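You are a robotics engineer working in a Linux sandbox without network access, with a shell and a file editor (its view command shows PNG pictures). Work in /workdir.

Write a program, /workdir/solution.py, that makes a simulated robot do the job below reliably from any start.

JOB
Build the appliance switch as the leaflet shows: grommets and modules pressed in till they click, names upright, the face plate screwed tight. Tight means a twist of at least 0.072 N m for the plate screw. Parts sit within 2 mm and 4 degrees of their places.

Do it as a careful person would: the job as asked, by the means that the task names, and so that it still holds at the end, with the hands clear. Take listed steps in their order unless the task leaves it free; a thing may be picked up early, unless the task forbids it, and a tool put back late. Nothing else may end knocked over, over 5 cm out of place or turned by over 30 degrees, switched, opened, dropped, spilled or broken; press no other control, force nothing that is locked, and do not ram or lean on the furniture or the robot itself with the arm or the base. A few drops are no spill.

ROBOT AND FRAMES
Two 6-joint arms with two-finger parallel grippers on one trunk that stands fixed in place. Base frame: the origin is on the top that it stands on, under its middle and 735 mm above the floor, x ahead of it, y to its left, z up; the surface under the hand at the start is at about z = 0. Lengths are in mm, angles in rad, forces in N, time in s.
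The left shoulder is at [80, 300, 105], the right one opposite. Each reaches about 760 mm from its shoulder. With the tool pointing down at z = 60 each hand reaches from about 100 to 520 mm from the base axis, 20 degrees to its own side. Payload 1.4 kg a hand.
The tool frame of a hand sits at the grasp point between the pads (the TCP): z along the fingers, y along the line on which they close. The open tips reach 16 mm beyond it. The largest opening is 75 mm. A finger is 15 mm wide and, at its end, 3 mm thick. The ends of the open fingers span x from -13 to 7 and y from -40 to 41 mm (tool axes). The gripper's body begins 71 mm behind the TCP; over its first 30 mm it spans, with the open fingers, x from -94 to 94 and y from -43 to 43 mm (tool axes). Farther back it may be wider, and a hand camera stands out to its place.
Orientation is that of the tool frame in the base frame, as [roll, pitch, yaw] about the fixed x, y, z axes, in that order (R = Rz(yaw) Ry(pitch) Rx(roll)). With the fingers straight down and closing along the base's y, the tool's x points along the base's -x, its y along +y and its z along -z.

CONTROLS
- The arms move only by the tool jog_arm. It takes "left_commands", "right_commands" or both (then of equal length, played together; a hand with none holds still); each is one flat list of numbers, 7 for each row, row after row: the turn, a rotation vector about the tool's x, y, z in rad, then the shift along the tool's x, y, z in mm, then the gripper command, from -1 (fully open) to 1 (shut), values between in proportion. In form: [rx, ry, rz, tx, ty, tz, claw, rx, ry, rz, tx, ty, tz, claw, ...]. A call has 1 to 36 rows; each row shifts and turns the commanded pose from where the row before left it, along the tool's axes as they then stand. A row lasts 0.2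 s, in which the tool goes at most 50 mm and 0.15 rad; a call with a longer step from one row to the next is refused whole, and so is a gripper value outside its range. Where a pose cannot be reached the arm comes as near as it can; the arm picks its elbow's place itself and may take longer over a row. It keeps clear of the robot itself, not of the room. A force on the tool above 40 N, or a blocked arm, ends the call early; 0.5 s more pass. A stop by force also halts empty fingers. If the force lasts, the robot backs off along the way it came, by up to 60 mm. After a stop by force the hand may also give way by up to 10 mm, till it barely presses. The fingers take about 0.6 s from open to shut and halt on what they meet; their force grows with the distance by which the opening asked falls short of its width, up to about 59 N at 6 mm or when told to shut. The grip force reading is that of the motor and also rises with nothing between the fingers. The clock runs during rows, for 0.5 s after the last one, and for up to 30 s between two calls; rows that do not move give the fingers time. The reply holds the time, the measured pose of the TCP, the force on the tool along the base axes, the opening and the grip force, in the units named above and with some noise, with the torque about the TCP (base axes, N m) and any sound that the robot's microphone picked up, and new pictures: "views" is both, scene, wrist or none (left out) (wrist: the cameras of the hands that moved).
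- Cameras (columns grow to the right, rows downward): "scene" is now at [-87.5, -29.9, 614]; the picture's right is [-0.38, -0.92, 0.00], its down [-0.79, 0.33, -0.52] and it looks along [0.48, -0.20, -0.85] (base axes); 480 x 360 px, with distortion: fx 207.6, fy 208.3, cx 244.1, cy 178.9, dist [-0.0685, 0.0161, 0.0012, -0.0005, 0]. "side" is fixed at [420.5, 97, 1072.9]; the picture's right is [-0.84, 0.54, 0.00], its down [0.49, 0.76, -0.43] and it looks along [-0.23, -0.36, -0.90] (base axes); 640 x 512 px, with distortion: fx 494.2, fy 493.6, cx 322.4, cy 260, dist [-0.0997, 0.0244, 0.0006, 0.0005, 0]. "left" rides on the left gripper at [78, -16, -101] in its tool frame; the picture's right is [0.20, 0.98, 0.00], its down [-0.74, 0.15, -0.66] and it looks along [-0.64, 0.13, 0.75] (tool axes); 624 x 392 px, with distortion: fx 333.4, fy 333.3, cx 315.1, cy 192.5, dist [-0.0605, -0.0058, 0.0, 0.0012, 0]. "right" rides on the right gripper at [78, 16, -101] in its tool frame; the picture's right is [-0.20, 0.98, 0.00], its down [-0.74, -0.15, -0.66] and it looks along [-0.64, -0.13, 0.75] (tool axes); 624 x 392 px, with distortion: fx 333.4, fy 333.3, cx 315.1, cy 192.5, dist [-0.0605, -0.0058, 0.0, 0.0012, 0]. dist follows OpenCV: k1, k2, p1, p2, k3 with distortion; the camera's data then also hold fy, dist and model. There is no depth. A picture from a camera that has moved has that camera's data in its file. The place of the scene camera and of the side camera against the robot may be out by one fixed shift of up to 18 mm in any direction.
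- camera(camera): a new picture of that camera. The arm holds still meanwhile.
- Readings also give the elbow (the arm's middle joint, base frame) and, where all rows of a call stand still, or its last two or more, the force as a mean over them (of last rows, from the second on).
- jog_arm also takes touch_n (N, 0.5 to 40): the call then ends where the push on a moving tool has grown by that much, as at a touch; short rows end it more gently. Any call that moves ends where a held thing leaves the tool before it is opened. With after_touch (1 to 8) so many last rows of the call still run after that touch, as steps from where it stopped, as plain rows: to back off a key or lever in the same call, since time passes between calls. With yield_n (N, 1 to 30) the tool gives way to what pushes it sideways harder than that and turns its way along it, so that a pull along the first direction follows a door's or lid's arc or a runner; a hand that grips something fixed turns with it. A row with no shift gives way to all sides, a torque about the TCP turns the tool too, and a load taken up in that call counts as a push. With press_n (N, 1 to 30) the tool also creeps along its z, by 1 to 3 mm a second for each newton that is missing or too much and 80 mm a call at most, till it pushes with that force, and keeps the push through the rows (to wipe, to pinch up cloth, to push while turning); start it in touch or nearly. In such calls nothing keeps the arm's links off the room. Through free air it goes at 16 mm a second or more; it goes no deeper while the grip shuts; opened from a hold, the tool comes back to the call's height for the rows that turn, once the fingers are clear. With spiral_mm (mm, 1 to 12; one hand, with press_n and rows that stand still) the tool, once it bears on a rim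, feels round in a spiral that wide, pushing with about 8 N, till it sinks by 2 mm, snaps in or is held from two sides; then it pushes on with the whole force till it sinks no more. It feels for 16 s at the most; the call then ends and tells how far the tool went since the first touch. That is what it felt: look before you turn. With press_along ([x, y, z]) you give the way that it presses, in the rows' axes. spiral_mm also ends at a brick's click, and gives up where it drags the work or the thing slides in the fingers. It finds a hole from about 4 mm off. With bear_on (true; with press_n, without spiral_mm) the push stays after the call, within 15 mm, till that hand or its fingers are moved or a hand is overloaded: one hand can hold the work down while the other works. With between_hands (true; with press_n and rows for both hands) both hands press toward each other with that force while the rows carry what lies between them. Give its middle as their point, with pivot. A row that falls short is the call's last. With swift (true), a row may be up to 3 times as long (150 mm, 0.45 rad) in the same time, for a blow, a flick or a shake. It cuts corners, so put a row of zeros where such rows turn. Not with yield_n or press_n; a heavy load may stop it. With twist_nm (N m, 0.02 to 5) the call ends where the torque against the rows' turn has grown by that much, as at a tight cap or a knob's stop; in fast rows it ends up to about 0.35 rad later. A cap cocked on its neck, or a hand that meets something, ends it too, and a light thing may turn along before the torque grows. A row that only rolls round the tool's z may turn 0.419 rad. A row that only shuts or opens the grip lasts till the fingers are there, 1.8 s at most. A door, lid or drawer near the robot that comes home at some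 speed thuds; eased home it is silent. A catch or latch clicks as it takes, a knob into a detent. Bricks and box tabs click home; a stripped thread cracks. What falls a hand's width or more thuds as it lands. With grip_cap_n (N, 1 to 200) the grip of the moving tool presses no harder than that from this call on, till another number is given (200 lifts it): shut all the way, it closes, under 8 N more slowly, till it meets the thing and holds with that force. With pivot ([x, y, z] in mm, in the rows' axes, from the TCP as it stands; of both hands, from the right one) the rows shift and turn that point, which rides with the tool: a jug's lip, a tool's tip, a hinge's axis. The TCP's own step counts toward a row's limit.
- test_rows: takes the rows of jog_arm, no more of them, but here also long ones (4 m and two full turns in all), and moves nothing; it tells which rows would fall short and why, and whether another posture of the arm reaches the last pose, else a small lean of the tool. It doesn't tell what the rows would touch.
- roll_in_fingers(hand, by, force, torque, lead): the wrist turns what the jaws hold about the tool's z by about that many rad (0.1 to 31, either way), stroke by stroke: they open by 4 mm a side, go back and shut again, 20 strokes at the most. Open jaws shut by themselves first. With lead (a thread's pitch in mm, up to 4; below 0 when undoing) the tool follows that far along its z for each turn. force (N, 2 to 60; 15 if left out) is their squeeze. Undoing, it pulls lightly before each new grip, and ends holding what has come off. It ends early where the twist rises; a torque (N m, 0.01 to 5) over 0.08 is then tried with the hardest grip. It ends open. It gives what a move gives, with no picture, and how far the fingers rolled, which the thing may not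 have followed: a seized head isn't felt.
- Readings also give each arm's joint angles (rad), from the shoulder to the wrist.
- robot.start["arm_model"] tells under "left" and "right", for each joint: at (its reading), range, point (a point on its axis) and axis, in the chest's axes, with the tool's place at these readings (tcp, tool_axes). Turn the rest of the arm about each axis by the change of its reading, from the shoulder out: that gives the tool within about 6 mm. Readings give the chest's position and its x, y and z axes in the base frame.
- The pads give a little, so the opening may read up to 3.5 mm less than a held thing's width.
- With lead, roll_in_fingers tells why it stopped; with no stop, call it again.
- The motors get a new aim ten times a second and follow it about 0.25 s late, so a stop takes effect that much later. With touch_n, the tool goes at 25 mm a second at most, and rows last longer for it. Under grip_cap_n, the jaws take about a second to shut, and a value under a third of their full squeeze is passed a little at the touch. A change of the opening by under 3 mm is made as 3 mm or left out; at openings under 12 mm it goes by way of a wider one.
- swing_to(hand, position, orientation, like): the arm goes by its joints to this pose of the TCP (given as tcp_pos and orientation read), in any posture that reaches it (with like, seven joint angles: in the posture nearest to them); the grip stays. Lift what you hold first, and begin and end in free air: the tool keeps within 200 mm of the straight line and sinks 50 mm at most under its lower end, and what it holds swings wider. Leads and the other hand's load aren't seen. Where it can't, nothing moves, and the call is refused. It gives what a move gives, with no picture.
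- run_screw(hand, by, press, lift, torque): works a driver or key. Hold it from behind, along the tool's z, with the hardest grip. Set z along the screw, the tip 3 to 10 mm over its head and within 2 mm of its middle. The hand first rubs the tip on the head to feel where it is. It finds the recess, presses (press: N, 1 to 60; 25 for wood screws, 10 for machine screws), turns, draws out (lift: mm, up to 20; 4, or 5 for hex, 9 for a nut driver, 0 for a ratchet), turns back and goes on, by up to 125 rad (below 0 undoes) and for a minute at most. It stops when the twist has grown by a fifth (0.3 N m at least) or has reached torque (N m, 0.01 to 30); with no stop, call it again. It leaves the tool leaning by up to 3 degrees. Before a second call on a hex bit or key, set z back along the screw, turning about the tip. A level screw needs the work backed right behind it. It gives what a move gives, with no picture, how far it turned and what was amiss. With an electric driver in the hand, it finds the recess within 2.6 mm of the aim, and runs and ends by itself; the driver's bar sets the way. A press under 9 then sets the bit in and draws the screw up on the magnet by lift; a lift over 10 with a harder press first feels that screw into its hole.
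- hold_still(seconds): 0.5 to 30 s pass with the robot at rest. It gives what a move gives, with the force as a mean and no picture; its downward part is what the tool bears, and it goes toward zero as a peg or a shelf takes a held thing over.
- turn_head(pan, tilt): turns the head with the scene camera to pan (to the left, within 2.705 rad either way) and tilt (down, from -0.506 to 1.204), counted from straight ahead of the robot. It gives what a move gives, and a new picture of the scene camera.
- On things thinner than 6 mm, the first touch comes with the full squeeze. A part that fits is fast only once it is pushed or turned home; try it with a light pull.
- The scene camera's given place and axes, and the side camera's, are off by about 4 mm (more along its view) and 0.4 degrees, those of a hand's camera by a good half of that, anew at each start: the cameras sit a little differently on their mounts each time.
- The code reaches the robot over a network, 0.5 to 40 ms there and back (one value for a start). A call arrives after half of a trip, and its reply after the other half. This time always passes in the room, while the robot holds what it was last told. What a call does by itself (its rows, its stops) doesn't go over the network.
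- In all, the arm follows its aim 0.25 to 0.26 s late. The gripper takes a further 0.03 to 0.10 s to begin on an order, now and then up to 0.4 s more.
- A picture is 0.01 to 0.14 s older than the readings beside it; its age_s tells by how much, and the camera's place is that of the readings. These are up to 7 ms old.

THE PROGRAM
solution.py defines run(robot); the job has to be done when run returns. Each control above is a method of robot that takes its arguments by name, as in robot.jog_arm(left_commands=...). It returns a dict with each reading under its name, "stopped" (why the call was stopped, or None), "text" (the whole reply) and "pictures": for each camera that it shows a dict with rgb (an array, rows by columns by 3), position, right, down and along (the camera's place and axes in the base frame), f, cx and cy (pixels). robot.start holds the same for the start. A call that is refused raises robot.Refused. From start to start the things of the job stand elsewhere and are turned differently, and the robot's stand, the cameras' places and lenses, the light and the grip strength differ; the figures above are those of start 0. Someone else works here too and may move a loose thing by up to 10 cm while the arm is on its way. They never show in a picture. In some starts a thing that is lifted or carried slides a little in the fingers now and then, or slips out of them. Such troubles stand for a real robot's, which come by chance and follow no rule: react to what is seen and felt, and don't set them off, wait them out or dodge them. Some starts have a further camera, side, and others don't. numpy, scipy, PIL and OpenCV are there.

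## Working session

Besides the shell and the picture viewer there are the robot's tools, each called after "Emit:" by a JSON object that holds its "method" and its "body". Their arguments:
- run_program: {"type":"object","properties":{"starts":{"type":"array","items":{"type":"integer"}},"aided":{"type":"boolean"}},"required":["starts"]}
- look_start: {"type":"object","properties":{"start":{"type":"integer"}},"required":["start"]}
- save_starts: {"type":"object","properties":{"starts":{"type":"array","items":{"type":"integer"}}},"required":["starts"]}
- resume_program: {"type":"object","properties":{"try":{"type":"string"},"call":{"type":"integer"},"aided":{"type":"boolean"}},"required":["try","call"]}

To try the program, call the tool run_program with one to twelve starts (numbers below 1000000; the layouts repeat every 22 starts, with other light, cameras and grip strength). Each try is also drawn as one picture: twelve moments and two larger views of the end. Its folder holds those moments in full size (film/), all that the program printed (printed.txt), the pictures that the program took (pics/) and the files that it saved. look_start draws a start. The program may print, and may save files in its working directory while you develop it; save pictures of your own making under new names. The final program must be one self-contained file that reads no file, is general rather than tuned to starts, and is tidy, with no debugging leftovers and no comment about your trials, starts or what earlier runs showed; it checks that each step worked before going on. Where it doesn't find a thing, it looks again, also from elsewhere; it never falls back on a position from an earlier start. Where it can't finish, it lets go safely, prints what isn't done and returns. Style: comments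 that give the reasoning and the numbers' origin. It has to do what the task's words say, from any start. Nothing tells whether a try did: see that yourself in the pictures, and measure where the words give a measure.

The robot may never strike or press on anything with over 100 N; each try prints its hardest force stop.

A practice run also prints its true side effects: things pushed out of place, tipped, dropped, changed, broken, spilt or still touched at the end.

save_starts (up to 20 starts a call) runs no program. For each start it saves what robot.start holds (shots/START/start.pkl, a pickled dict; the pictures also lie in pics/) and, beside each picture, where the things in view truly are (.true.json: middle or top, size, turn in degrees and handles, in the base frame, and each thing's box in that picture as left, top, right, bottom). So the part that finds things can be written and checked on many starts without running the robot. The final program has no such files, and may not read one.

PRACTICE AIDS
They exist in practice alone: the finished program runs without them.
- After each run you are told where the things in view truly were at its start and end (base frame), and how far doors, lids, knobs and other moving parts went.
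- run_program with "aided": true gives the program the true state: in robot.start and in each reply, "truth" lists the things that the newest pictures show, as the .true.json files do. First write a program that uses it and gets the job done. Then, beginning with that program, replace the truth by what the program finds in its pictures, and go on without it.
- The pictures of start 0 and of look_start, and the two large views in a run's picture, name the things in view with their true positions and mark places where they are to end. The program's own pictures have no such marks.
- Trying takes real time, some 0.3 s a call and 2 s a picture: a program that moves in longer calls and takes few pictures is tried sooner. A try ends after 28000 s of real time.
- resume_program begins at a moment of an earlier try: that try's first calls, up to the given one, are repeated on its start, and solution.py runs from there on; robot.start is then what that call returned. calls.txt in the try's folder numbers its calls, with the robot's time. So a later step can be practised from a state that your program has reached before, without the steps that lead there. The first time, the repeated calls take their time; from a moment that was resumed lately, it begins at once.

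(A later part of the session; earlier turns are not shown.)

```bash
cd /workdir; ls; ls runs shots; cat kin.py ex_lib.py; cat geo.py
```

```text
D1.pkl
an1.py
an2.py
an3.py
an4.py
an5.py
an6.py
an7.py
an8.py
ba0.py
boxfit.py
cal0.pkl
crop.py
ex1.py
ex2.py
ex_lib.py
geo.py
kin.py
mont.py
pics
runs
shots
solution.py
start0
summ.py
v
vis0.py
runs:
003_start9
004_start0
005_start0
006_start0

shots:
0
1
10
11
12
13
14
15
16
17
18
19
2
20
21
22
23
3
4
44
45
5
6
7
8
9
import numpy as np
from scipy.spatial.transform import Rotation as Rot
class Kin:
    def __init__(s,start,hand='right'):
        m=start['arm_model'][hand]; k=[0,1,3,4,5,6]
        s.at=np.array(m['at'])[k]; s.rng=np.array(m['range'])[k]
        c=np.array(start['chest position'])
        s.pt=np.array(m['point'])[k]+c; s.ax=np.array(m['axis'])[k]; s.ax/=np.linalg.norm(s.ax,axis=1)[:,None]
        s.p0=np.array(m['tcp'])+c; s.R0=Rot.from_matrix(np.array(m['tool_axes']).T).as_matrix()
    def fk(s,q,jac=False):
        R=np.eye(3);t=np.zeros(3);A=[];P=[]
        for i in range(6):
            A.append(R@s.ax[i]);P.append(R@s.pt[i]+t)
            Ri=Rot.from_rotvec(s.ax[i]*(q[i]-s.at[i])).as_matrix()
            t=t+R@(s.pt[i]-Ri@s.pt[i]);R=R@Ri
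        p=R@s.p0+t;Rt=R@s.R0
        if not jac: return p,Rt
        A=np.array(A);P=np.array(P)
        return p,Rt,np.vstack([np.cross(A,p-P).T,A.T])
    def ik(s,p,R,q=None):
        q=s.at.copy() if q is None else np.array(q,float)
        for i in range(60):
            pp,RR,J=s.fk(q,True)
            e=np.r_[p-pp,Rot.from_matrix(R@RR.T).as_rotvec()]
            d=np.linalg.solve(J,e); d*=min(1,0.3/max(1e-9,abs(d).max())); q=q+d
            if abs(d).max()<1e-6:break
        return q
    def margin(s,q): return min((q-s.rng[:,0]).min(),(s.rng[:,1]-q).min())
import json,pickle
DOWN=np.diag([-1.,1,-1])
Rx=lambda t:Rot.from_euler('x',t,degrees=True).as_matrix()
Ry=lambda t:Rot.from_euler('y',t,degrees=True).as_matrix()
Rz=lambda t:Rot.from_euler('z',t,degrees=True).as_matrix()
np.set_printoptions(suppress=True,precision=2,linewidth=200)
LOG=[]
class A:
    def __init__(s,robot,hand='right'):
        s.r=robot; s.last=robot.start; s.claw=-1; s.h=hand; s.k=Kin(robot.start,hand) if 'arm_model' in robot.start else None
        s.cp,s.cR=s.pose()
    def pose(s):
        return np.array(s.last[s.h+'_tcp_pos']), Rot.from_euler('xyz',s.last[s.h+'_orientation']).as_matrix()
    def q(s): return np.array(s.last[s.h+'_joint angles'])[[0,1,3,4,5,6]]
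    def rows(s,p,R,step=30):
        p=np.array(p,float);p0,R0=s.cp,s.cR
        rv=Rot.from_matrix(R0.T@R).as_rotvec()
        n=int(max(1,np.ceil(np.linalg.norm(p-p0)/step),np.ceil(np.linalg.norm(rv)/0.13)))
        rows=[];Rk=R0
        for i in range(n):
            rows+=list(rv/n)+list(Rk.T@(p-p0)/n)+[s.claw]
            Rk=Rk@Rot.from_rotvec(rv/n).as_matrix()
        s.cp,s.cR=p,R
        return [float(x) for x in rows]
    def send(s,rows,views='none',tag='',**kw):
        s.last=s.r.jog_arm(**{s.h+'_commands':rows},views=views,**kw)
        q,Q=s.pose()
        qc=s.k.ik(s.cp,s.cR,s.q())
        print(tag,'cmd',s.cp,'err',q-s.cp,np.degrees(Rot.from_matrix(Q@s.cR.T).as_rotvec()).round(1),'dq',((s.q()-qc)*1000).round(0),s.last['stopped'],s.last[s.h+'_ft_force'],[ (k,v) for k,v in s.last.items() if 'reach' in k])
        d={k:v for k,v in s.last.items() if k not in('pictures',)}; d['cp']=s.cp; d['cR']=s.cR; d['tag']=tag; d['pics']={k:{a:b for a,b in v.items()} for k,v in s.last.get('pictures',{}).items()}
        LOG.append(d)
        return s.last
    def go(s,p,R,views='none',tag='',step=30,**kw):
        return s.send(s.rows(p,R,step),views,tag,**kw)
def save(): pickle.dump(LOG,open('log.pkl','wb'))
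import numpy as np, cv2, json, pickle
from scipy.spatial.transform import Rotation as Rot
def loadpic(path):
    d=json.load(open(path.replace('.png','.json')))
    d['rgb']=cv2.imread(path)[:,:,::-1].copy()
    for k in ('position','right','down','along','dist'): d[k]=np.array(d[k],float)
    return d
def K(p): return np.array([[p['f'],0,p['cx']],[0,p['fy'],p['cy']],[0,0,1.]])
def Rc(p): return np.array([p['right'],p['down'],p['along']]).T
def ray(p,uv):
    n=cv2.undistortPoints(np.array(uv,float).reshape(-1,1,2),K(p),np.array(p['dist'],float)).reshape(-1,2)
    return (np.c_[n,np.ones(len(n))])@Rc(p).T
def onz(p,uv,z):
    r=ray(p,uv); t=(z-p['position'][2])/r[:,2]
    return p['position']+r*t[:,None]
def proj(p,X):
    X=(np.array(X,float).reshape(-1,3)-p['position'])@Rc(p)
    return cv2.projectPoints(X,np.zeros(3),np.zeros(3),K(p),np.array(p['dist'],float))[0].reshape(-1,2)
def tri(ps,uvs):
    A=np.zeros((3,3));b=np.zeros(3)
    for p,uv in zip(ps,uvs):
        r=ray(p,uv)[0]; r/=np.linalg.norm(r); M=np.eye(3)-np.outer(r,r); A+=M; b+=M@p['position']
    return np.linalg.solve(A,b)
```

```bash
cd /workdir; cat vis0.py; cat boxfit.py; cat an3.py; cat summ.py
```

```text
import numpy as np, cv2
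from scipy.spatial.transform import Rotation as Rot
from scipy import ndimage
def pose(R=None,p=(0,0,0)):
    T=np.eye(4); T[:3,3]=p
    if R is not None: T[:3,:3]=R
    return T
def inv(T): return pose(T[:3,:3].T,-T[:3,:3].T@T[:3,3])
def app(T,P): return np.asarray(P,float)@T[:3,:3].T+T[:3,3]
def rotv(v): return Rot.from_rotvec(v).as_matrix()
def flat(x,y,z=0,yaw=0): return pose(rotv([0,0,yaw]),(x,y,z))
def exp6(d): return pose(rotv(d[3:]),d[:3])
def log6(T): return np.r_[T[:3,3],Rot.from_matrix(T[:3,:3]).as_rotvec()]
class View:
    def __init__(s,pic,gamma=2.2):
        s.rgb=pic['rgb']; s.f=np.array([pic['f'],pic.get('fy',pic['f'])]); s.c=np.array([pic['cx'],pic['cy']]); s.k=np.array(pic['dist'],float)
        s.T=pose(Rot.from_matrix(np.array([pic['right'],pic['down'],pic['along']]).T).as_matrix(),pic['position'])
        s.lin=(s.rgb.astype(np.float32)/255)**gamma
        s.h,s.w=s.rgb.shape[:2]
        s.free=np.ones((s.h,s.w),bool)
    def px(s,X):
        x=X[...,:2]/np.maximum(X[...,2:],1.)
        r2=np.minimum((x**2).sum(-1,keepdims=True),2.5);k1,k2,p1,p2,k3=s.k
        a,b=x[...,:1],x[...,1:]
        return (x*(1+r2*(k1+r2*(k2+r2*k3)))+np.concatenate([2*p1*a*b+p2*(r2+2*a*a),p1*(r2+2*b*b)+2*p2*a*b],-1))*s.f+s.c
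    def sample(s,uv,img=None):
        img=s.lin if img is None else img
        sh=uv.shape[:-1]; m=uv.reshape(sh[0],-1,2).astype(np.float32)
        return cv2.remap(img,m[...,0],m[...,1],cv2.INTER_CUBIC,borderMode=cv2.BORDER_REPLICATE).reshape(*sh,-1)
    def isfree(s,uv,b=3):
        u=np.round(uv).astype(int); ok=(u[:,0]>=b)&(u[:,0]<s.w-b)&(u[:,1]>=b)&(u[:,1]<s.h-b)
        ok[ok]=s.free[u[ok,1],u[ok,0]]
        return ok
class Shape:
    def __init__(s): s.P=np.zeros((0,3)); s.D=np.zeros((0,3)); s.solids=[]; s.tag=[]
    def add(s,P,D,tag): s.P=np.vstack([s.P,P]); s.D=np.vstack([s.D,D]); s.tag+= [tag]*len(P)
    def line(s,a,b,n,tag='',trim=1.5):
        a=np.array(a,float);b=np.array(b,float);L=np.linalg.norm(b-a);d=(b-a)/L
        t=trim+(np.arange(n)+.5)/n*(L-2*trim)
        s.add(a+t[:,None]*d,np.tile(d*(L-2*trim)/n,(n,1)),tag)
    def rect(s,x0,x1,y0,y1,z,nx,ny,tag=''):
        s.line((x0,y0,z),(x1,y0,z),nx,tag);s.line((x1,y0,z),(x1,y1,z),ny,tag);s.line((x1,y1,z),(x0,y1,z),nx,tag);s.line((x0,y1,z),(x0,y0,z),ny,tag)
    def circle(s,x,y,z,r,n,tag=''):
        a=np.arange(n)*2*np.pi/n; o=np.zeros(n)
        s.add(np.c_[x+r*np.cos(a),y+r*np.sin(a),z+o],np.c_[-np.sin(a),np.cos(a),o]*r*0.3,tag)
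    def solid(s,x0,x1,y0,y1,z0,z1): s.solids.append(np.array([[min(x0,x1),min(y0,y1),z0],[max(x0,x1),max(y0,y1),z1]],float))
    def hidden(s,P,eye,pad=-0.15):
        out=np.zeros(len(P),bool); d=eye-P; d=np.where(abs(d)<1e-9,1e-9,d)
        for lo,hi in s.solids:
            a=(lo-pad-P)/d;b=(hi+pad-P)/d
            out|=np.maximum(np.minimum(a,b).max(1),0)<np.minimum(np.maximum(a,b).min(1),1)
        return out
def measure(v,sh,T,reach,sel=None):
    """T: shape in camera frame. returns idx, normal, measured point, strength"""
    eye=inv(T)[:3,3]
    X=app(T,sh.P); uv=v.px(X)
    ok=v.isfree(uv)&~sh.hidden(sh.P,eye)&(X[:,2]>20)
    if sel is not None: ok&=sel
    i=np.nonzero(ok)[0]; uv=uv[i]
    t=v.px(app(T,sh.P[i]+sh.D[i]/2))-v.px(app(T,sh.P[i]-sh.D[i]/2))
    n=np.c_[t[:,1],-t[:,0]]/np.linalg.norm(t,axis=1)[:,None]
    s=np.arange(-reach-1.5,reach+1.51,0.5)
    pts=uv[:,None,None,:]+n[:,None,None,:]*s[None,:,None,None]+t[:,None,None,:]*np.linspace(-.4,.4,5)[None,None,:,None]
    prof=v.sample(pts).mean(2)
    g=np.linalg.norm(prof[:,2:]-prof[:,:-2],axis=2); s=s[1:-1]
    lev=np.linalg.norm(prof[:,1:-1],axis=2)+0.02
    pk=(g[:,1:-1]>g[:,:-2])&(g[:,1:-1]>=g[:,2:])
    rel=(g/lev)[:,1:-1]
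    score=pk*np.minimum(rel,0.3)*np.exp(-0.5*(s[1:-1]/(reach*0.6))**2)
    j=score.argmax(1); r=np.arange(len(i))
    a,b,c=g[r,j],g[r,j+1],g[r,j+2]
    off=s[j+1]+0.25*(a-c)/np.minimum(a-2*b+c,-1e-9)
    st=rel[r,j]*pk[r,j]
    good=st>0.04
    return i[good],n[good],(uv+n*off[:,None])[good],st[good]
def fit(v,sh,T,reaches=(8,6,4,3,2,2),prior=None):
    for reach in reaches:
        i,n,m,st=measure(v,sh,T,reach)
        w0=np.minimum(st/0.15,1)
        for it in range(4):
            r=((v.px(app(T,sh.P[i]))-m)*n).sum(1)
            J=np.array([((v.px(app(T@exp6(d),sh.P[i]))-m)*n).sum(1)-r for d in np.diag([.01]*3+[1e-4]*3)]).T/np.array([.01]*3+[1e-4]*3)
            w=w0/(1+(r/(0.15*reach))**2)
            T=T@exp6(-np.linalg.solve(J.T@(J*w[:,None])+1e-6*np.eye(6),J.T@(w*r)))
    return T,i,r
def draw(v,sh,T,sc=3,im=None,col=(0,255,0)):
    if im is None: im=cv2.resize(v.rgb[:,:,::-1],None,fx=sc,fy=sc,interpolation=cv2.INTER_CUBIC)
    ok=~sh.hidden(sh.P,inv(T)[:3,3])
    a=v.px(app(T,sh.P+sh.D*.3));b=v.px(app(T,sh.P-sh.D*.3)); ok&=v.isfree((a+b)/2)
    for p,q in zip(a[ok],b[ok]): cv2.line(im,tuple((((p+.5)*sc-.5)*16).astype(int)),tuple((((q+.5)*sc-.5)*16).astype(int)),col,1,cv2.LINE_AA,4)
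    return im
def openmask(v):
    m=np.ones((v.h,v.w),np.uint8)
    cv2.fillPoly(m,[np.array([(80,392),(80,365),(117,290),(222,156),(234,156),(244,178),(254,331),(316,331),(329,366),(450,355),(406,160),(406,122),(420,121),(450,155),(585,250),(603,290),(550,392)])],0)
    v.free=m>0
from geo import loadpic
from vis0 import *
import glob,pickle
BP=dict(W=69.5,H=57.6,zb=18.8,qy=60.5,qz=58.,qr=4.5,hx=12,hy=28,hz=20.5,hr=9.5,sx=88,M=115,mz=2.,Wi=67.5,ly=54.5,lz=46.6,mx=0,my=0,ma=0)
def box(d):
    g=type('o',(),d); s=Shape()
    s.rect(-100,100,-100,100,g.zb,24,24,'board'); s.rect(-100,100,-100,100,2,24,24,'boardlow')
    s.line((g.sx,-100,g.zb),(g.sx,100,g.zb),24,'stripe')
    n=len(s.P); s.rect(-g.M,g.M,-g.M,g.M,g.mz,24,24,'mat'); s.P[n:]=app(flat(g.mx,g.my,0,g.ma/100),s.P[n:])
    s.rect(-g.W,g.W,-g.W,g.W,g.H,18,18,'rim'); s.rect(-g.Wi,g.Wi,-g.Wi,g.Wi,g.H,18,18,'rimi'); s.rect(-g.W,g.W,-g.W,g.W,g.zb,18,18,'base')
    for k in(-1,1):
        s.circle(g.hx,k*g.hy,g.hz,g.hr,20,'hole'); s.circle(0,k*g.qy,g.qz,g.qr,12,'post')
        s.line((-g.Wi,k*g.ly,g.lz),(g.Wi,k*g.ly,g.lz),18,'ledge')
        s.solid(-g.W,g.W,k*g.Wi,k*g.W,g.zb,g.H); s.solid(k*g.Wi,k*g.W,-g.W,g.W,g.zb,g.H); s.solid(-g.W,g.W,k*g.ly,k*g.W,g.lz-2,g.lz)
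    s.solid(-100,100,-100,100,2,g.zb)
    return s
def coarse(v,sh,T):
    # brute force over camera rotations using distance transform
    g=cv2.Canny(cv2.GaussianBlur(v.rgb,(0,0),1),20,50); dt=np.minimum(ndimage.distance_transform_edt(g==0),6).astype(np.float32); dt[~v.free]=3
    ok=~sh.hidden(sh.P,inv(T)[:3,3]); best=(1e9,)
    for dz in(-6,0,6):
      for rz in np.radians(np.arange(-6,6.1,1.5)):
        T1=pose(rotv([0,0,rz]),(0,0,dz))@T; X=app(T1,sh.P[ok])
        for rx in np.radians(np.arange(-6,6.1,.5)):
            Rs=Rot.from_rotvec([[rx,ry,0] for ry in np.radians(np.arange(-6,6.1,.5))]).as_matrix()
            uv=v.px(np.einsum('kij,nj->kni',Rs,X)).astype(np.float32)
            c=cv2.remap(dt,uv[...,0],uv[...,1],cv2.INTER_LINEAR,borderValue=3).mean(1)
            if c.min()<best[0]: best=(c.min(),pose(Rs[c.argmin()])@T1)
    return best[1]
def bundle(vs,Ts,mk,d,free,rounds=(3,2,2,1.5)):
    d=dict(d)
    for reach in rounds:
        sh=mk(d); ms=[measure(v,sh,T,reach) for v,T in zip(vs,Ts)]
        for it in range(4):
            sh=mk(d); shs=[mk({**d,k:d[k]+.01}) for k in free]; nf=len(free); N=nf+6*len(vs); A=1e-6*np.eye(N); b=np.zeros(N); rs=[]
            for k,(v,T,(i,n,m,st)) in enumerate(zip(vs,Ts,ms)):
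                f=lambda T,P:((v.px(app(T,P[i]))-m)*n).sum(1)
                r=f(T,sh.P); J=np.zeros((len(r),N))
                for a,s2 in enumerate(shs): J[:,a]=(f(T,s2.P)-r)/.01
                for a,e in enumerate([.01]*3+[1e-4]*3): J[:,nf+6*k+a]=(f(T@exp6(np.eye(6)[a]*e),sh.P)-r)/e
                w=np.minimum(st/.15,1)/(1+(r/(0.15*reach))**2); A+=J.T@(J*w[:,None]); b+=J.T@(w*r); rs.append((i,r))
            x=-np.linalg.solve(A,b)
            for a,k in enumerate(free): d[k]+=x[a]
            Ts=[T@exp6(x[nf+6*k:nf+6*k+6]) for k,T in enumerate(Ts)]
    tags=np.array(sh.tag); I=np.concatenate([i for i,r in rs]); R=np.concatenate([r for i,r in rs])
    print({k:round(float(d[k]),2) for k in free}); print({str(t):(int((tags[I]==t).sum()),round(float(np.median(abs(R[tags[I]==t]))),2)) for t in set(tags[I])})
    return d,Ts
if __name__=='__main__':
    W=flat(355,-295)
    for gamma in(1.0,2.2):
        vs=[];Ts=[]
        for n in ['072','073','074','075','077','078','079','081','082','083','002']:
            v=View(loadpic(f'runs/005_start0/pics/{n}_right.png'),gamma); openmask(v); sh=box(BP)
            T=coarse(v,sh,inv(v.T)@W); T,i,r=fit(v,sh,T); vs.append(v);Ts.append(T)
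        d,Ts=bundle(vs,Ts,box,BP,[k for k in BP])
    for v,T in zip(vs,Ts):
        C=W@inv(T); print((C[:3,3]-v.T[:3,3]).round(1),np.degrees(Rot.from_matrix(C[:3,:3]@v.T[:3,:3].T).as_rotvec()).round(2))
    cv2.imwrite('v/a.png',np.vstack([np.hstack([draw(vs[k],box(d),Ts[k],1.5) for k in r]) for r in((0,4),(5,7))]))
from an1 import *
import json
st=pickle.load(open('shots/0/start.pkl','rb')); k=Kin(st); x,M0=pickle.load(open('cal0.pkl','rb'))
L=pickle.load(open('runs/005_start0/log.pkl','rb'))
truth=json.load(open('shots/0/pics/000_scene.true.json'))['things']
def views():
    for n,d in enumerate(L):
        if d['pics'] and d['tag'] in('box','parts'):
            v=View(d['pics']['right'],1.0); openmask(v)
            q=k.ik(np.array(d['right_tcp_pos']),Rot.from_euler('xyz',d['right_orientation']).as_matrix(),np.array(d['right_joint angles'])[[0,1,3,4,5,6]])
            p,R=k.fk(q+x[:6]); v.T=pose(R,p)@M0@exp6(x[6:12]); v.n=n; yield v
V=list(views())
def collect(name,sh,minn,maxd):
    vs=[];Ts=[]
    for t in truth:
        if name not in t['name']: continue
        W=flat(t['centre'][0],t['centre'][1],t['foot_top_z'][0],np.radians(t['yaw']+90))
        for v in V:
            T=inv(v.T)@W; X=app(T,sh.P)
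            if (X[:,2]<20).any() or v.isfree(v.px(X)).mean()<minn or np.linalg.norm(T[:3,3])>maxd: continue
            T,i,r=fit(v,sh,T,(5,4,3,2)); e=log6(inv(W)@v.T@T)
            if np.linalg.norm(e[:3])<6 and np.linalg.norm(e[3:])<.12: vs.append(v);Ts.append(T)
    print(name,len(vs)); return vs,Ts
def sheet(vs,Ts,sh,fn,sc,size,cols,rows):
    ims=[]
    for v,T in list(zip(vs,Ts))[::max(1,len(vs)//(cols*rows))][:cols*rows]:
        im=draw(v,sh,T,sc); c=v.px(app(T,sh.P)).mean(0)*sc; ims.append(cv2.getRectSubPix(im,size,(round(c[0]),round(c[1]))))
    while len(ims)<cols*rows: ims.append(ims[0]*0)
    cv2.imwrite(fn,np.vstack([np.hstack(ims[r*cols:r*cols+cols]) for r in range(rows)]))
def module(d):
    g=type('o',(),d); s=Shape()
    s.rect(-19,19,-g.wy,g.wy,g.z2,6,4,'top'); s.rect(-19,19,-g.wy,g.wy,g.z1,6,4,'low'); s.rect(-g.bx,g.bx,-g.by,g.by,0,6,4,'foot')
    for a in(-1,1):
        for b in(-1,1): s.line((a*g.bx,b*g.by,0),(a*g.bx,b*g.by,g.z1),3,'vert'); s.line((a*19,b*g.wy,g.z1),(a*19,b*g.wy,g.z2),2,'vert2')
        s.line((g.r0,a*g.ry,g.rz0),(g.r1,a*g.ry,g.rz1),4,'rock')
    s.line((g.r0,-g.ry,g.rz0),(g.r0,g.ry,g.rz0),3,'rock'); s.line((g.r1,-g.ry,g.rz1),(g.r1,g.ry,g.rz1),3,'rock')
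    s.solid(-19,19,-g.wy,g.wy,g.z1,g.z2); s.solid(-g.bx,g.bx,-g.by,g.by,0,g.z1); s.solid(-3,g.r1,-g.ry,g.ry,g.z2,g.z2+1.5)
    return s
def yoke(d):
    g=type('o',(),d); s=Shape()
    for z in(0,g.t):
        s.rect(-24,24,-g.L,g.L,z,6,16,'out')
        for j in(-1.5,-.5,.5,1.5): s.rect(-g.wx,g.wx,j*g.p-g.wy,j*g.p+g.wy,z,5,3,'win')
    for a in(-1,1):
        s.circle(0,a*g.hy,g.t,g.hr,8,'hole'); s.solid(a*g.wx,a*24,-g.L,g.L,0,g.t); s.solid(-24,24,a*(1.5*g.p+g.wy),a*g.L,0,g.t)
    for j in(-1,0,1): s.solid(-24,24,(j-.5)*g.p+g.wy,(j+.5)*g.p-g.wy,0,g.t)
    return s
def plate(d):
    g=type('o',(),d); s=Shape()
    for z in(0,g.t):
        s.rect(-73,73,-g.L,g.L,z,16,16,'out')
        for a in(-1,1): s.rect(a*g.x0,a*g.x1,-g.wy,g.wy,z,5,12,'win')
    for a in(-1,1):
        s.circle(0,a*g.hy,g.t,g.hr,8,'hole'); s.solid(a*g.x1,a*73,-g.L,g.L,0,g.t); s.solid(-73,73,a*g.wy,a*g.L,0,g.t)
    s.solid(-g.x0,g.x0,-73,73,0,g.t)
    return s
if __name__=='__main__':
    for name,mk,d,minn,maxd,sc,size,cr in [('module',module,dict(wy=12,z2=31,z1=20,bx=16,by=10,r0=-13.5,r1=7,ry=8,rz0=31.5,rz1=35),.95,260,4,(400,400),(4,1)),('yoke',yoke,dict(t=8,L=65.5,wx=16.5,wy=10.7,p=25.5,hy=60.3,hr=2.5),.7,230,2.5,(800,500),(2,1)),('plate',plate,dict(t=8,L=73,x0=12,x1=52,wy=52,hy=60.3,hr=2.4),.6,260,2,(800,500),(2,1))]:
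        vs,Ts=collect(name,mk(d),minn,maxd); d,Ts=bundle(vs,Ts,mk,d,list(d),(4,3,3,2,2,1.5)); sheet(vs,Ts,mk(d),f'v/{name}.png',sc,size,*cr)
    cv2.imwrite('v/a.png',np.vstack([cv2.imread(f'v/{n}.png') for n in('module','yoke','plate')]))
import pickle, json, glob, os
for s in sorted(int(x) for x in os.listdir('shots')):
    d=pickle.load(open(f'shots/{s}/start.pkl','rb'))
    t=json.load(open(f'shots/{s}/pics/000_scene.true.json'))
    print('== start',s,list(d['pictures']), 'L',d['left_tcp_pos'],'R',d['right_tcp_pos'],d['head pan, tilt'], d['chest position'], d['pictures']['scene']['position'])
    print('   '+'; '.join(f"{x['name'].replace(' switch module','')} {[int(c) for c in x['centre']]} {int(x['yaw'])}" for x in t['things']))
```

View /workdir/start0/pics/000_scene.png

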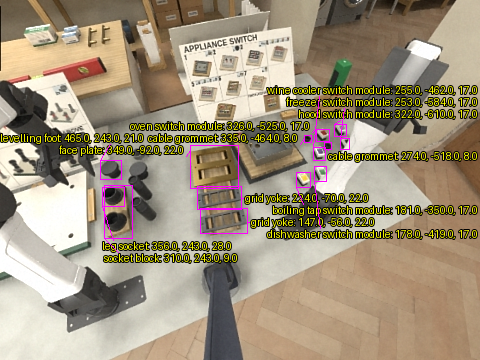

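View /workdir/start0/pics/000_side.png

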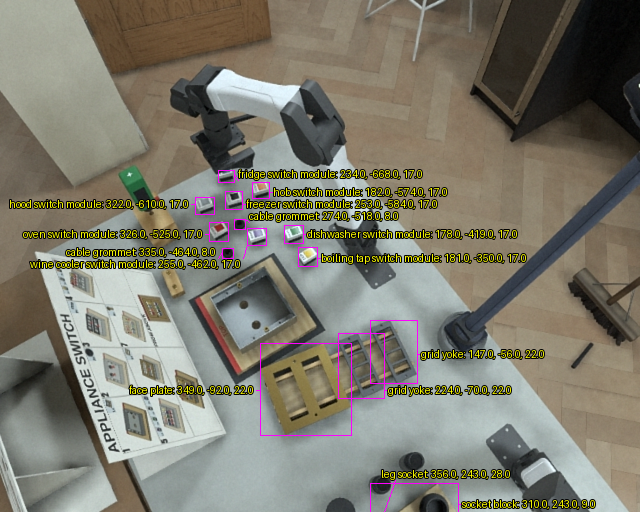

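```bash
cd /workdir; cat an7.py; cat mont.py crop.py; python summ.py | head -24; ls runs/005_start0 runs/005_start0/pics | head -80; python -c "
import json;print(json.dumps(json.load(open('shots/0/pics/000_scene.true.json')))[:1500])"
```

```text
from an1 import *
x,M0=pickle.load(open('cal0.pkl','rb')); M=M0@exp6(x[6:12])
L=[d for d in pickle.load(open('runs/006_start0/log.pkl','rb')) if d['tag']=='finger']
vs=[View(d['pics']['right'],1.0) for d in L]; op=[75,60,48.75,37.5,26.25,15,5.6,0]
names=['A','B','C','K','S','F']
def finger(P,o,eye):
    s=Shape()
    for side in(-1,1):
        Q={n:(p+[0,o/2,0])*[1,side,1] for n,p in zip(names,P)}
        s.line(Q['A'],Q['B'],1,'end',.5); s.line(Q['B'],Q['K'],6,'o1'); s.line(Q['K'],Q['S'],8,'o2',3)
        if o>25 and side*(Q['A'][1]-eye[1])>8: s.line(Q['A'],Q['C'],2,'tip'); s.line(Q['C'],Q['F'],10,'in',3)
    return s
def onplane(v,uv,axis,val):
    from geo import ray
    n=cv2.undistortPoints(np.array([[uv]],float),np.array([[v.f[0],0,v.c[0]],[0,v.f[1],v.c[1]],[0,0,1]]),v.k).ravel(); r=M[:3,:3]@np.r_[n,1]; return M[:3,3]+r*(val-M[axis,3])/r[axis]
print(onplane(vs[0],(239,178),1,-37.5),onplane(vs[0],(412,150),1,37.5),onplane(vs[0],(251,336),1,-39),onplane(vs[0],(455,358),1,39),onplane(vs[0],(411,129),1,37.5))
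P=np.array([[4,0,15.5],[4,2,15.5],[-7,0,15.5],[7,5.5,-10],[12,21.5,-57],[-40,1.5,-40.]])
d=np.zeros(3)
for reach in(6,5,4,3,2,2):
    Tm=inv(pose(None,d)@M); ms=[measure(v,finger(P,o,M[:3,3]),Tm,reach) for v,o in zip(vs[:6],op)]
    P0=P.copy()
    def res(z):
        Pp=z[:18].reshape(6,3); T=inv(pose(None,z[18:])@M)
        return np.r_[np.concatenate([((v.px(app(T,finger(Pp,o,M[:3,3]).P[i]))-m)*n).sum(1) for v,o,(i,n,m,st) in zip(vs,op,ms)]),(Pp-P0).ravel()*.1,z[18]*3,z[20]*3,Pp[0,1]*3,Pp[2,1]*3]
    r=least_squares(res,np.r_[P.ravel(),d],loss='cauchy',f_scale=.15*reach); P=r.x[:18].reshape(6,3); d=r.x[18:]
print(P,d,np.median(abs(r.fun)))
cv2.imwrite('v/a.png',np.hstack([draw(vs[k],finger(P,op[k],M[:3,3]),inv(pose(None,d)@M),2)[200:,150:1200 if k==0 else 1000] for k in(0,4)]))
# the fingers in all saved starts
res=[]
for s in list(range(24))+[44,45]:
    v=View(pickle.load(open(f'shots/{s}/start.pkl','rb'))['pictures']['right'],1.0); sh=finger(P,75,M[:3,3]); T=inv(M0)
    T,i,r=fit(v,sh,T,(10,8,6,4,3,2)); e=inv(T); res.append(np.r_[e[:3,3]-M0[:3,3],1e3*Rot.from_matrix(e[:3,:3]@M0[:3,:3].T).as_rotvec(),np.median(abs(r))])
res=np.array(res); print(res); print(np.median(res,0))
import sys,cv2,numpy as np
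# mont.py out cols scale files...
out,cols,sc=sys.argv[1],int(sys.argv[2]),float(sys.argv[3])
ims=[]
for f in sys.argv[4:]:
    im=cv2.imread(f); im=cv2.resize(im,None,fx=sc,fy=sc,interpolation=cv2.INTER_CUBIC if sc>=1 else cv2.INTER_AREA)
    cv2.putText(im,f.split('/')[-1][:-4],(4,16),0,0.55,(0,0,255),2); ims.append(im)
h=max(i.shape[0] for i in ims); w=max(i.shape[1] for i in ims)
ims=[cv2.copyMakeBorder(i,0,h-i.shape[0],0,w-i.shape[1],0) for i in ims]
while len(ims)%cols: ims.append(np.zeros((h,w,3),np.uint8))
cv2.imwrite(out,np.vstack([np.hstack(ims[r:r+cols]) for r in range(0,len(ims),cols)]))
import sys,cv2,numpy as np
# crop.py out scale cols file:x0,y0,x1,y1 ...
out,sc,cols=sys.argv[1],float(sys.argv[2]),int(sys.argv[3])
ims=[]
for a in sys.argv[4:]:
    f,b=a.split(':'); x0,y0,x1,y1=map(int,b.split(','))
    im=cv2.resize(cv2.imread(f)[y0:y1,x0:x1],None,fx=sc,fy=sc,interpolation=cv2.INTER_CUBIC)
    for x in range((x0+19)//20*20,x1,20):
        X=int((x-x0+.5)*sc); cv2.line(im,(X,0),(X,8),(0,255,255),1); cv2.putText(im,str(x),(X-12,20),0,0.4,(0,255,255),1)
    for y in range((y0+19)//20*20,y1,20):
        Y=int((y-y0+.5)*sc); cv2.line(im,(0,Y),(8,Y),(0,255,255),1); cv2.putText(im,str(y),(10,Y+4),0,0.4,(0,255,255),1)
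    ims.append(im)
h=max(i.shape[0] for i in ims); w=max(i.shape[1] for i in ims)
ims=[cv2.copyMakeBorder(i,0,h-i.shape[0],0,w-i.shape[1],0) for i in ims]
while len(ims)%cols: ims.append(np.zeros((h,w,3),np.uint8))
cv2.imwrite(out,np.vstack([np.hstack(ims[r:r+cols]) for r in range(0,len(ims),cols)]))
== start 0 ['scene', 'right', 'left', 'side'] L [392.6, 294.8, 118.7] R [190.6, -629.6, 117.0] [-0.391, 1.021] [0.0, 0.0, 104.9] [-87.5 -29.9 614. ]
   grid yoke [147, -56, 22] -100; grid yoke [224, -70, 22] -100; face plate [349, -92, 22] -100; cable grommet [335, -464, 8] -77; cable grommet [274, -518, 8] -63; oven [326, -525, 17] -88; hob [182, -574, 17] -104; hood [322, -610, 17] -99; boiling tap [181, -350, 17] -89; fridge [234, -668, 17] -106; freezer [253, -584, 17] -104; dishwasher [178, -419, 17] -100; wine cooler [255, -462, 17] -103; leg socket [356, 243, 28] -90; levelling foot [465, 243, 21] -90; socket block [310, 243, 9] -90
== start 1 ['scene', 'right', 'left', 'side'] L [398.6, 295.0, 115.7] R [190.1, -629.7, 117.2] [-0.431, 1.108] [0.1, -0.0, 104.9] [-95.4 -29.7 607.3]
   grid yoke [234, -94, 22] -91; grid yoke [312, -96, 22] -91; face plate [439, -99, 22] -91; cable grommet [363, -447, 8] -115; cable grommet [390, -538, 8] -60; oven [304, -522, 17] -82; hob [170, -509, 17] -85; hood [340, -665, 17] -89; boiling tap [193, -451, 17] -56; fridge [112, -559, 17] -108; freezer [325, -614, 17] -70; dishwasher [243, -533, 17] -92; wine cooler [272, -456, 17] -85; leg socket [356, 243, 28] -90; levelling foot [465, 243, 21] -90; socket block [310, 243, 9] -90
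== start 2 ['scene', 'right', 'left', 'side'] L [397.3, 294.5, 114.8] R [189.3, -628.7, 117.4] [-0.593, 0.84] [0.1, -0.2, 104.9] [-84.1 -51.3 629.5]
   grid yoke [231, -61, 22] -95; grid yoke [309, -68, 22] -95; face plate [435, -80, 22] -95; cable grommet [355, -454, 8] -118; cable grommet [367, -529, 8] -89; oven [299, -499, 17] -99; hob [178, -482, 17] -104; hood [368, -639, 17] -69; boiling tap [192, -431, 17] -118; fridge [193, -596, 17] -104; freezer [259, -594, 17] -90; dishwasher [237, -515, 17] -95; wine cooler [297, -453, 17] -85; leg socket [356, 243, 28] -90; levelling foot [465, 243, 21] -90; socket block [310, 243, 9] -90
== start 3 ['scene', 'right', 'left', 'side'] L [400.8, 294.4, 104.6] R [188.7, -628.0, 118.5] [-0.48, 0.869] [0.0, -0.0, 105.0] [-80.5 -41.3 626.8]
   grid yoke [191, -59, 22] -93; grid yoke [269, -62, 22] -93; face plate [396, -68, 22] -93; cable grommet [372, -468, 8] -104; cable grommet [320, -558, 8] -120; oven [313, -498, 17] -99; hob [175, -574, 17] -96; hood [390, -597, 17] -104; boiling tap [196, -400, 17] -58; fridge [254, -661, 17] -87; freezer [204, -453, 17] -106; dishwasher [172, -513, 17] -125; wine cooler [318, -447, 17] -78; leg socket [356, 243, 28] -90; levelling foot [465, 243, 21] -90; socket block [310, 243, 9] -90
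== start 4 ['scene', 'right', 'left', 'side'] L [398.7, 295.3, 114.3] R [189.4, -627.6, 116.9] [-0.349, 1.04] [-0.0, -0.2, 105.0] [-87.7 -26.3 612.5]
   grid yoke [157, -119, 22] -82; grid yoke [234, -109, 22] -82; face plate [360, -91, 22] -82; cable grommet [390, -454, 8] -69; cable grommet [379, -519, 8] -90; oven [329, -518, 17] -103; hob [154, -497, 17] -74; hood [398, -641, 17] -88; boiling tap [189, -418, 17] -124; fridge [242, -577, 17] -85; freezer [358, -586, 17] -66; dishwasher [250, -451, 17] -87; wine cooler [322, -449, 17] -100; leg socket [356, 243, 28] -90; levelling foot [465, 243, 21] -90; socket block [310, 243, 9] -90
== start 5 ['scene', 'right', 'left', 'side'] L [398.0, 294.0, 115.5] R [190.2, -629.0, 117.6] [-0.529, 0.942] [0.0, 0.1, 105.2] [-87.1 -42.6 620.3]
   grid yoke [165, -57, 22] -98; grid yoke [242, -69, 22] -98; face plate [368, -87, 22] -98; cable grommet [353, -442, 8] -98; cable grommet [398, -478, 8] -100; oven [339, -499, 17] -96; hob [142, -494, 17] -90; hood [360, -675, 17] -99; boiling tap [169, -426, 17] -109; fridge [302, -640, 17] -98; freezer [317, -578, 17] -75; dishwasher [252, -548, 17] -69; wine cooler [293, -448, 17] -78; leg socket [356, 243, 28] -90; levelling foot [465, 243, 21] -90; socket block [310, 243, 9] -90
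== start 6 ['scene', 'right', 'left', 'side'] L [398.2, 294.7, 116.1] R [189.8, -630.1, 117.8] [-0.721, 0.983] [-0.0, -0.1, 105.1] [-98.8 -53.7 617. ]
   grid yoke [171, -64, 22] -93; grid yoke [249, -69, 22] -93; face plate [375, -76, 22] -93; cable grommet [402, -461, 8] -79; cable grommet [384, -511, 8] -84; oven [386, -557, 17] -97; hob [121, -514, 17] -119; hood [211, -569, 17] -60; boiling tap [163, -352, 17] -59; fridge [153, -590, 17] -91; freezer [319, -599, 17] -96; dishwasher [304, -505, 17] -109; wine cooler [327, -456, 17] -103; leg socket [356, 243, 28] -90; levelling foot [465, 243, 21] -90; socket block [310, 243, 9] -90
== start 7 ['scene', 'right', 'left', 'side'] L [396.3, 294.7, 116.0] R [189.8, -630.1, 117.5] [-0.621, 1.025] [-0.1, 0.0, 105.0] [-96.5 -45.5 613.6]
   grid yoke [178, -97, 22] -87; grid yoke [255, -92, 22] -87; face plate [382, -85, 22] -87; cable grommet [398, -461, 8] -95; cable grommet [390, -513, 8] -90; oven [341, -517, 17] -95; hob [213, -575, 17] -91; hood [378, -608, 17] -68; boiling tap [186, -368, 17] -83; fridge [272, -643, 17] -129; freezer [312, -590, 17] -95; dishwasher [185, -501, 17] -100; wine cooler [293, -457, 17] -73; leg socket [356, 243, 28] -90; levelling foot [465, 243, 21] -90; socket block [310, 243, 9] -90
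== start 8 ['scene', 'right', 'left', 'side'] L [396.8, 294.4, 114.9] R [189.6, -628.6, 117.4] [-0.691, 0.869] [-0.0, -0.2, 104.9] [-91.  -57.1 626.7]
   grid yoke [214, -59, 22] -98; grid yoke [291, -69, 22] -98; face plate [417, -86, 22] -98; cable grommet [408, -469, 8] -92; cable grommet [408, -520, 8] -114; oven [342, -519, 17] -84; hob [252, -569, 17] -63; hood [353, -667, 17] -121; boiling tap [159, -365, 17] -84; fridge [143, -602, 17] -75; freezer [399, -580, 17] -96; dishwasher [179, -505, 17] -68; wine cooler [297, -466, 17] -111; plate screw [475, -546, 21] -72; leg socket [356, 243, 28] -90; levelling foot [465, 243, 21] -90
== start 9 ['scene', 'right', 'left', 'side'] L [396.7, 294.6, 115.2] R [86.3, -641.6, 115.5] [-0.611, 1.091] [-0.1, -0.0, 105.1] [-100.5  -41.7  608.7]
   grid yoke [187, -91, 22] -85; grid yoke [265, -85, 22] -85; face plate [392, -75, 22] -85; cable grommet [398, -441, 8] -86; cable grommet [385, -495, 8] -86; oven [328, -517, 17] -104; hob [182, -582, 17] -113; hood [306, -639, 17] -106; boiling tap [141, -389, 17] -84; fridge [225, -637, 17] -122; freezer [295, -584, 17] -61; dishwasher [176, -463, 17] -112; wine cooler [278, -462, 17] -85; plate screw [453, -461, 21] -86; plate screw [456, -501, 21] -86; leg socket [356, 243, 28] -90
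== start 10 ['scene', 'right', 'left', 'side'] L [397.9, 295.0, 116.5] R [189.0, -628.7, 118.0] [-0.543, 0.944] [0.1, 0.1, 105.1] [-87.8 -43.6 620.3]
   grid yoke [169, -83, 22] -87; grid yoke [247, -79, 22] -87; face plate [374, -73, 22] -87; cable grommet [388, -456, 8] -105; cable grommet [389, -528, 8] -102; oven [298, -515, 17] -58; hob [169, -540, 17] -110; hood [338, -675, 17] -103; boiling tap [185, -420, 17] -109; fridge [237, -579, 17] -121; freezer [357, -604, 17] -73; dishwasher [227, -484, 17] -88; wine cooler [306, -442, 17] -89; leg socket [356, 243, 28] -90; levelling foot [465, 243, 21] -90; socket block [310, 243, 9] -90
== start 11 ['scene', 'right', 'left', 'side'] L [398.7, 295.4, 115.1] R [190.7, -629.8, 116.7] [-0.789, 0.949] [-0.0, 0.1, 104.9] [-100.8  -59.5  619.8]
   grid yoke [187, -98, 22] -90; grid yoke [265, -99, 22] -90; face plate [392, -100, 22] -90; cable grommet [352, -447, 8] -85; cable grommet [392, -528, 8] -83; oven [307, -511, 17] -77; hob [256, -575, 17] -85; hood [393, -592, 17] -103; boiling tap [182, -467, 17] -78; fridge [208, -647, 17] -94; freezer [335, -571, 17] -101; dishwasher [220, -517, 17] -80; wine cooler [272, -445, 17] -82; leg socket [356, 243, 28] -90; levelling foot [465, 243, 21] -90; socket block [310, 243, 9] -90
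runs/005_start0:
calls.txt
film
film.png
log.pkl
pics
printed.txt
solution.py

runs/005_start0/pics:
000_left.json
000_left.png
000_right.json
000_right.png
000_scene.json
000_scene.png
000_side.json
000_side.png
002_right.json
002_right.png
003_right.json
003_right.png
007_right.json
007_right.png
010_right.json
010_right.png
014_right.json
014_right.png
015_right.json
015_right.png
018_right.json
018_right.png
022_right.json
022_right.png
025_right.json
025_right.png
026_right.json
026_right.png
030_right.json
030_right.png
033_right.json
033_right.png
036_right.json
036_right.png
038_right.json
038_right.png
041_right.json
041_right.png
044_right.json
044_right.png
048_right.json
048_right.png
049_right.json
049_right.png
052_right.json
052_right.png
056_right.json
056_right.png
059_right.json
059_right.png
060_right.json
060_right.png
064_right.json
064_right.png
067_right.json
067_right.png
071_right.json
071_right.png
072_right.json
072_right.png
073_right.json
073_right.png
074_right.json
074_right.png
075_right.json
075_right.png
077_right.json
077_right.png
078_right.json
078_right.png
{"time_s": 0.0, "things": [{"name": "grid yoke", "centre": [147.0, -56.0, 22.0], "size": [131.0, 48.0, 8.0], "yaw": -100.0, "tilt": 0, "foot_top_z": [18.0, 26.0], "box": [200, 208, 247, 233]}, {"name": "grid yoke", "centre": [224.0, -70.0, 22.0], "size": [131.0, 48.0, 8.0], "yaw": -100.0, "tilt": 0, "foot_top_z": [18.0, 26.0], "box": [197, 186, 241, 209]}, {"name": "face plate", "centre": [349.0, -92.0, 22.0], "size": [146.0, 146.0, 8.0], "yaw": -100.0, "tilt": 0, "foot_top_z": [18.0, 26.0], "box": [190, 145, 238, 188]}, {"name": "cable grommet", "centre": [335.0, -464.0, 8.0], "size": [26.0, 26.0, 16.0], "yaw": -77.0, "tilt": 0, "foot_top_z": [0.0, 16.0], "box": [304, 135, 311, 142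]}, {"name": "cable grommet", "centre": [274.0, -518.0, 8.0], "size": [26.0, 26.0, 16.0], "yaw": -63.0, "tilt": 0, "foot_top_z": [0.0, 16.0], "box": [324, 142, 331, 149]}, {"name": "oven switch module", "centre": [326.0, -525.0, 17.0], "size": [24.0, 38.0, 35.0], "yaw": -88.0, "tilt": 0, "foot_top_z": [0.0, 35.0], "box": [316, 129, 329, 141]}, {"name": "hob switch module", "centre": [182.0, -574.0, 17.0], "size": [24.0, 38.0, 35.0], "yaw": -104.0, "tilt": 0, "foot_top_z": [0.0, 35.0]}, {"name": "hood switch module", "centre": [322.0, -610.0, 17.0], "size": [24.0, 38.0, 35.0], "yaw": -99.0, "tilt": 0, "foot_top_z": [0.0, 35.0], "box": [334, 124, 346, 136]}, {"name": "boiling tap switch module", "centre": [181.0, -350.0, 17.0], "size": [24.0, 38.0, 35.0], "yaw": -89.0, "tilt": 0, "foot_top_z": [0.0, Traceback (most recent call last):
  File "/workdir/summ.py", line 6, in <module>
    print('   '+'; '.join(f"{x['name'].replace(' switch module','')} {[int(c) for c in x['centre']]} {int(x['yaw'])}" for x in t['things']))
    ~~~~~^^^^^^^^^^^^^^^^^^^^^^^^^^^^^^^^^^^^^^^^^^^^^^^^^^^^^^^^^^^^^^^^^^^^^^^^^^^^^^^^^^^^^^^^^^^^^^^^^^^^^^^^^^^^^^^^^^^^^^^^^^^^^^^^^^^
BrokenPipeError: [Errno 32] Broken pipe
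```

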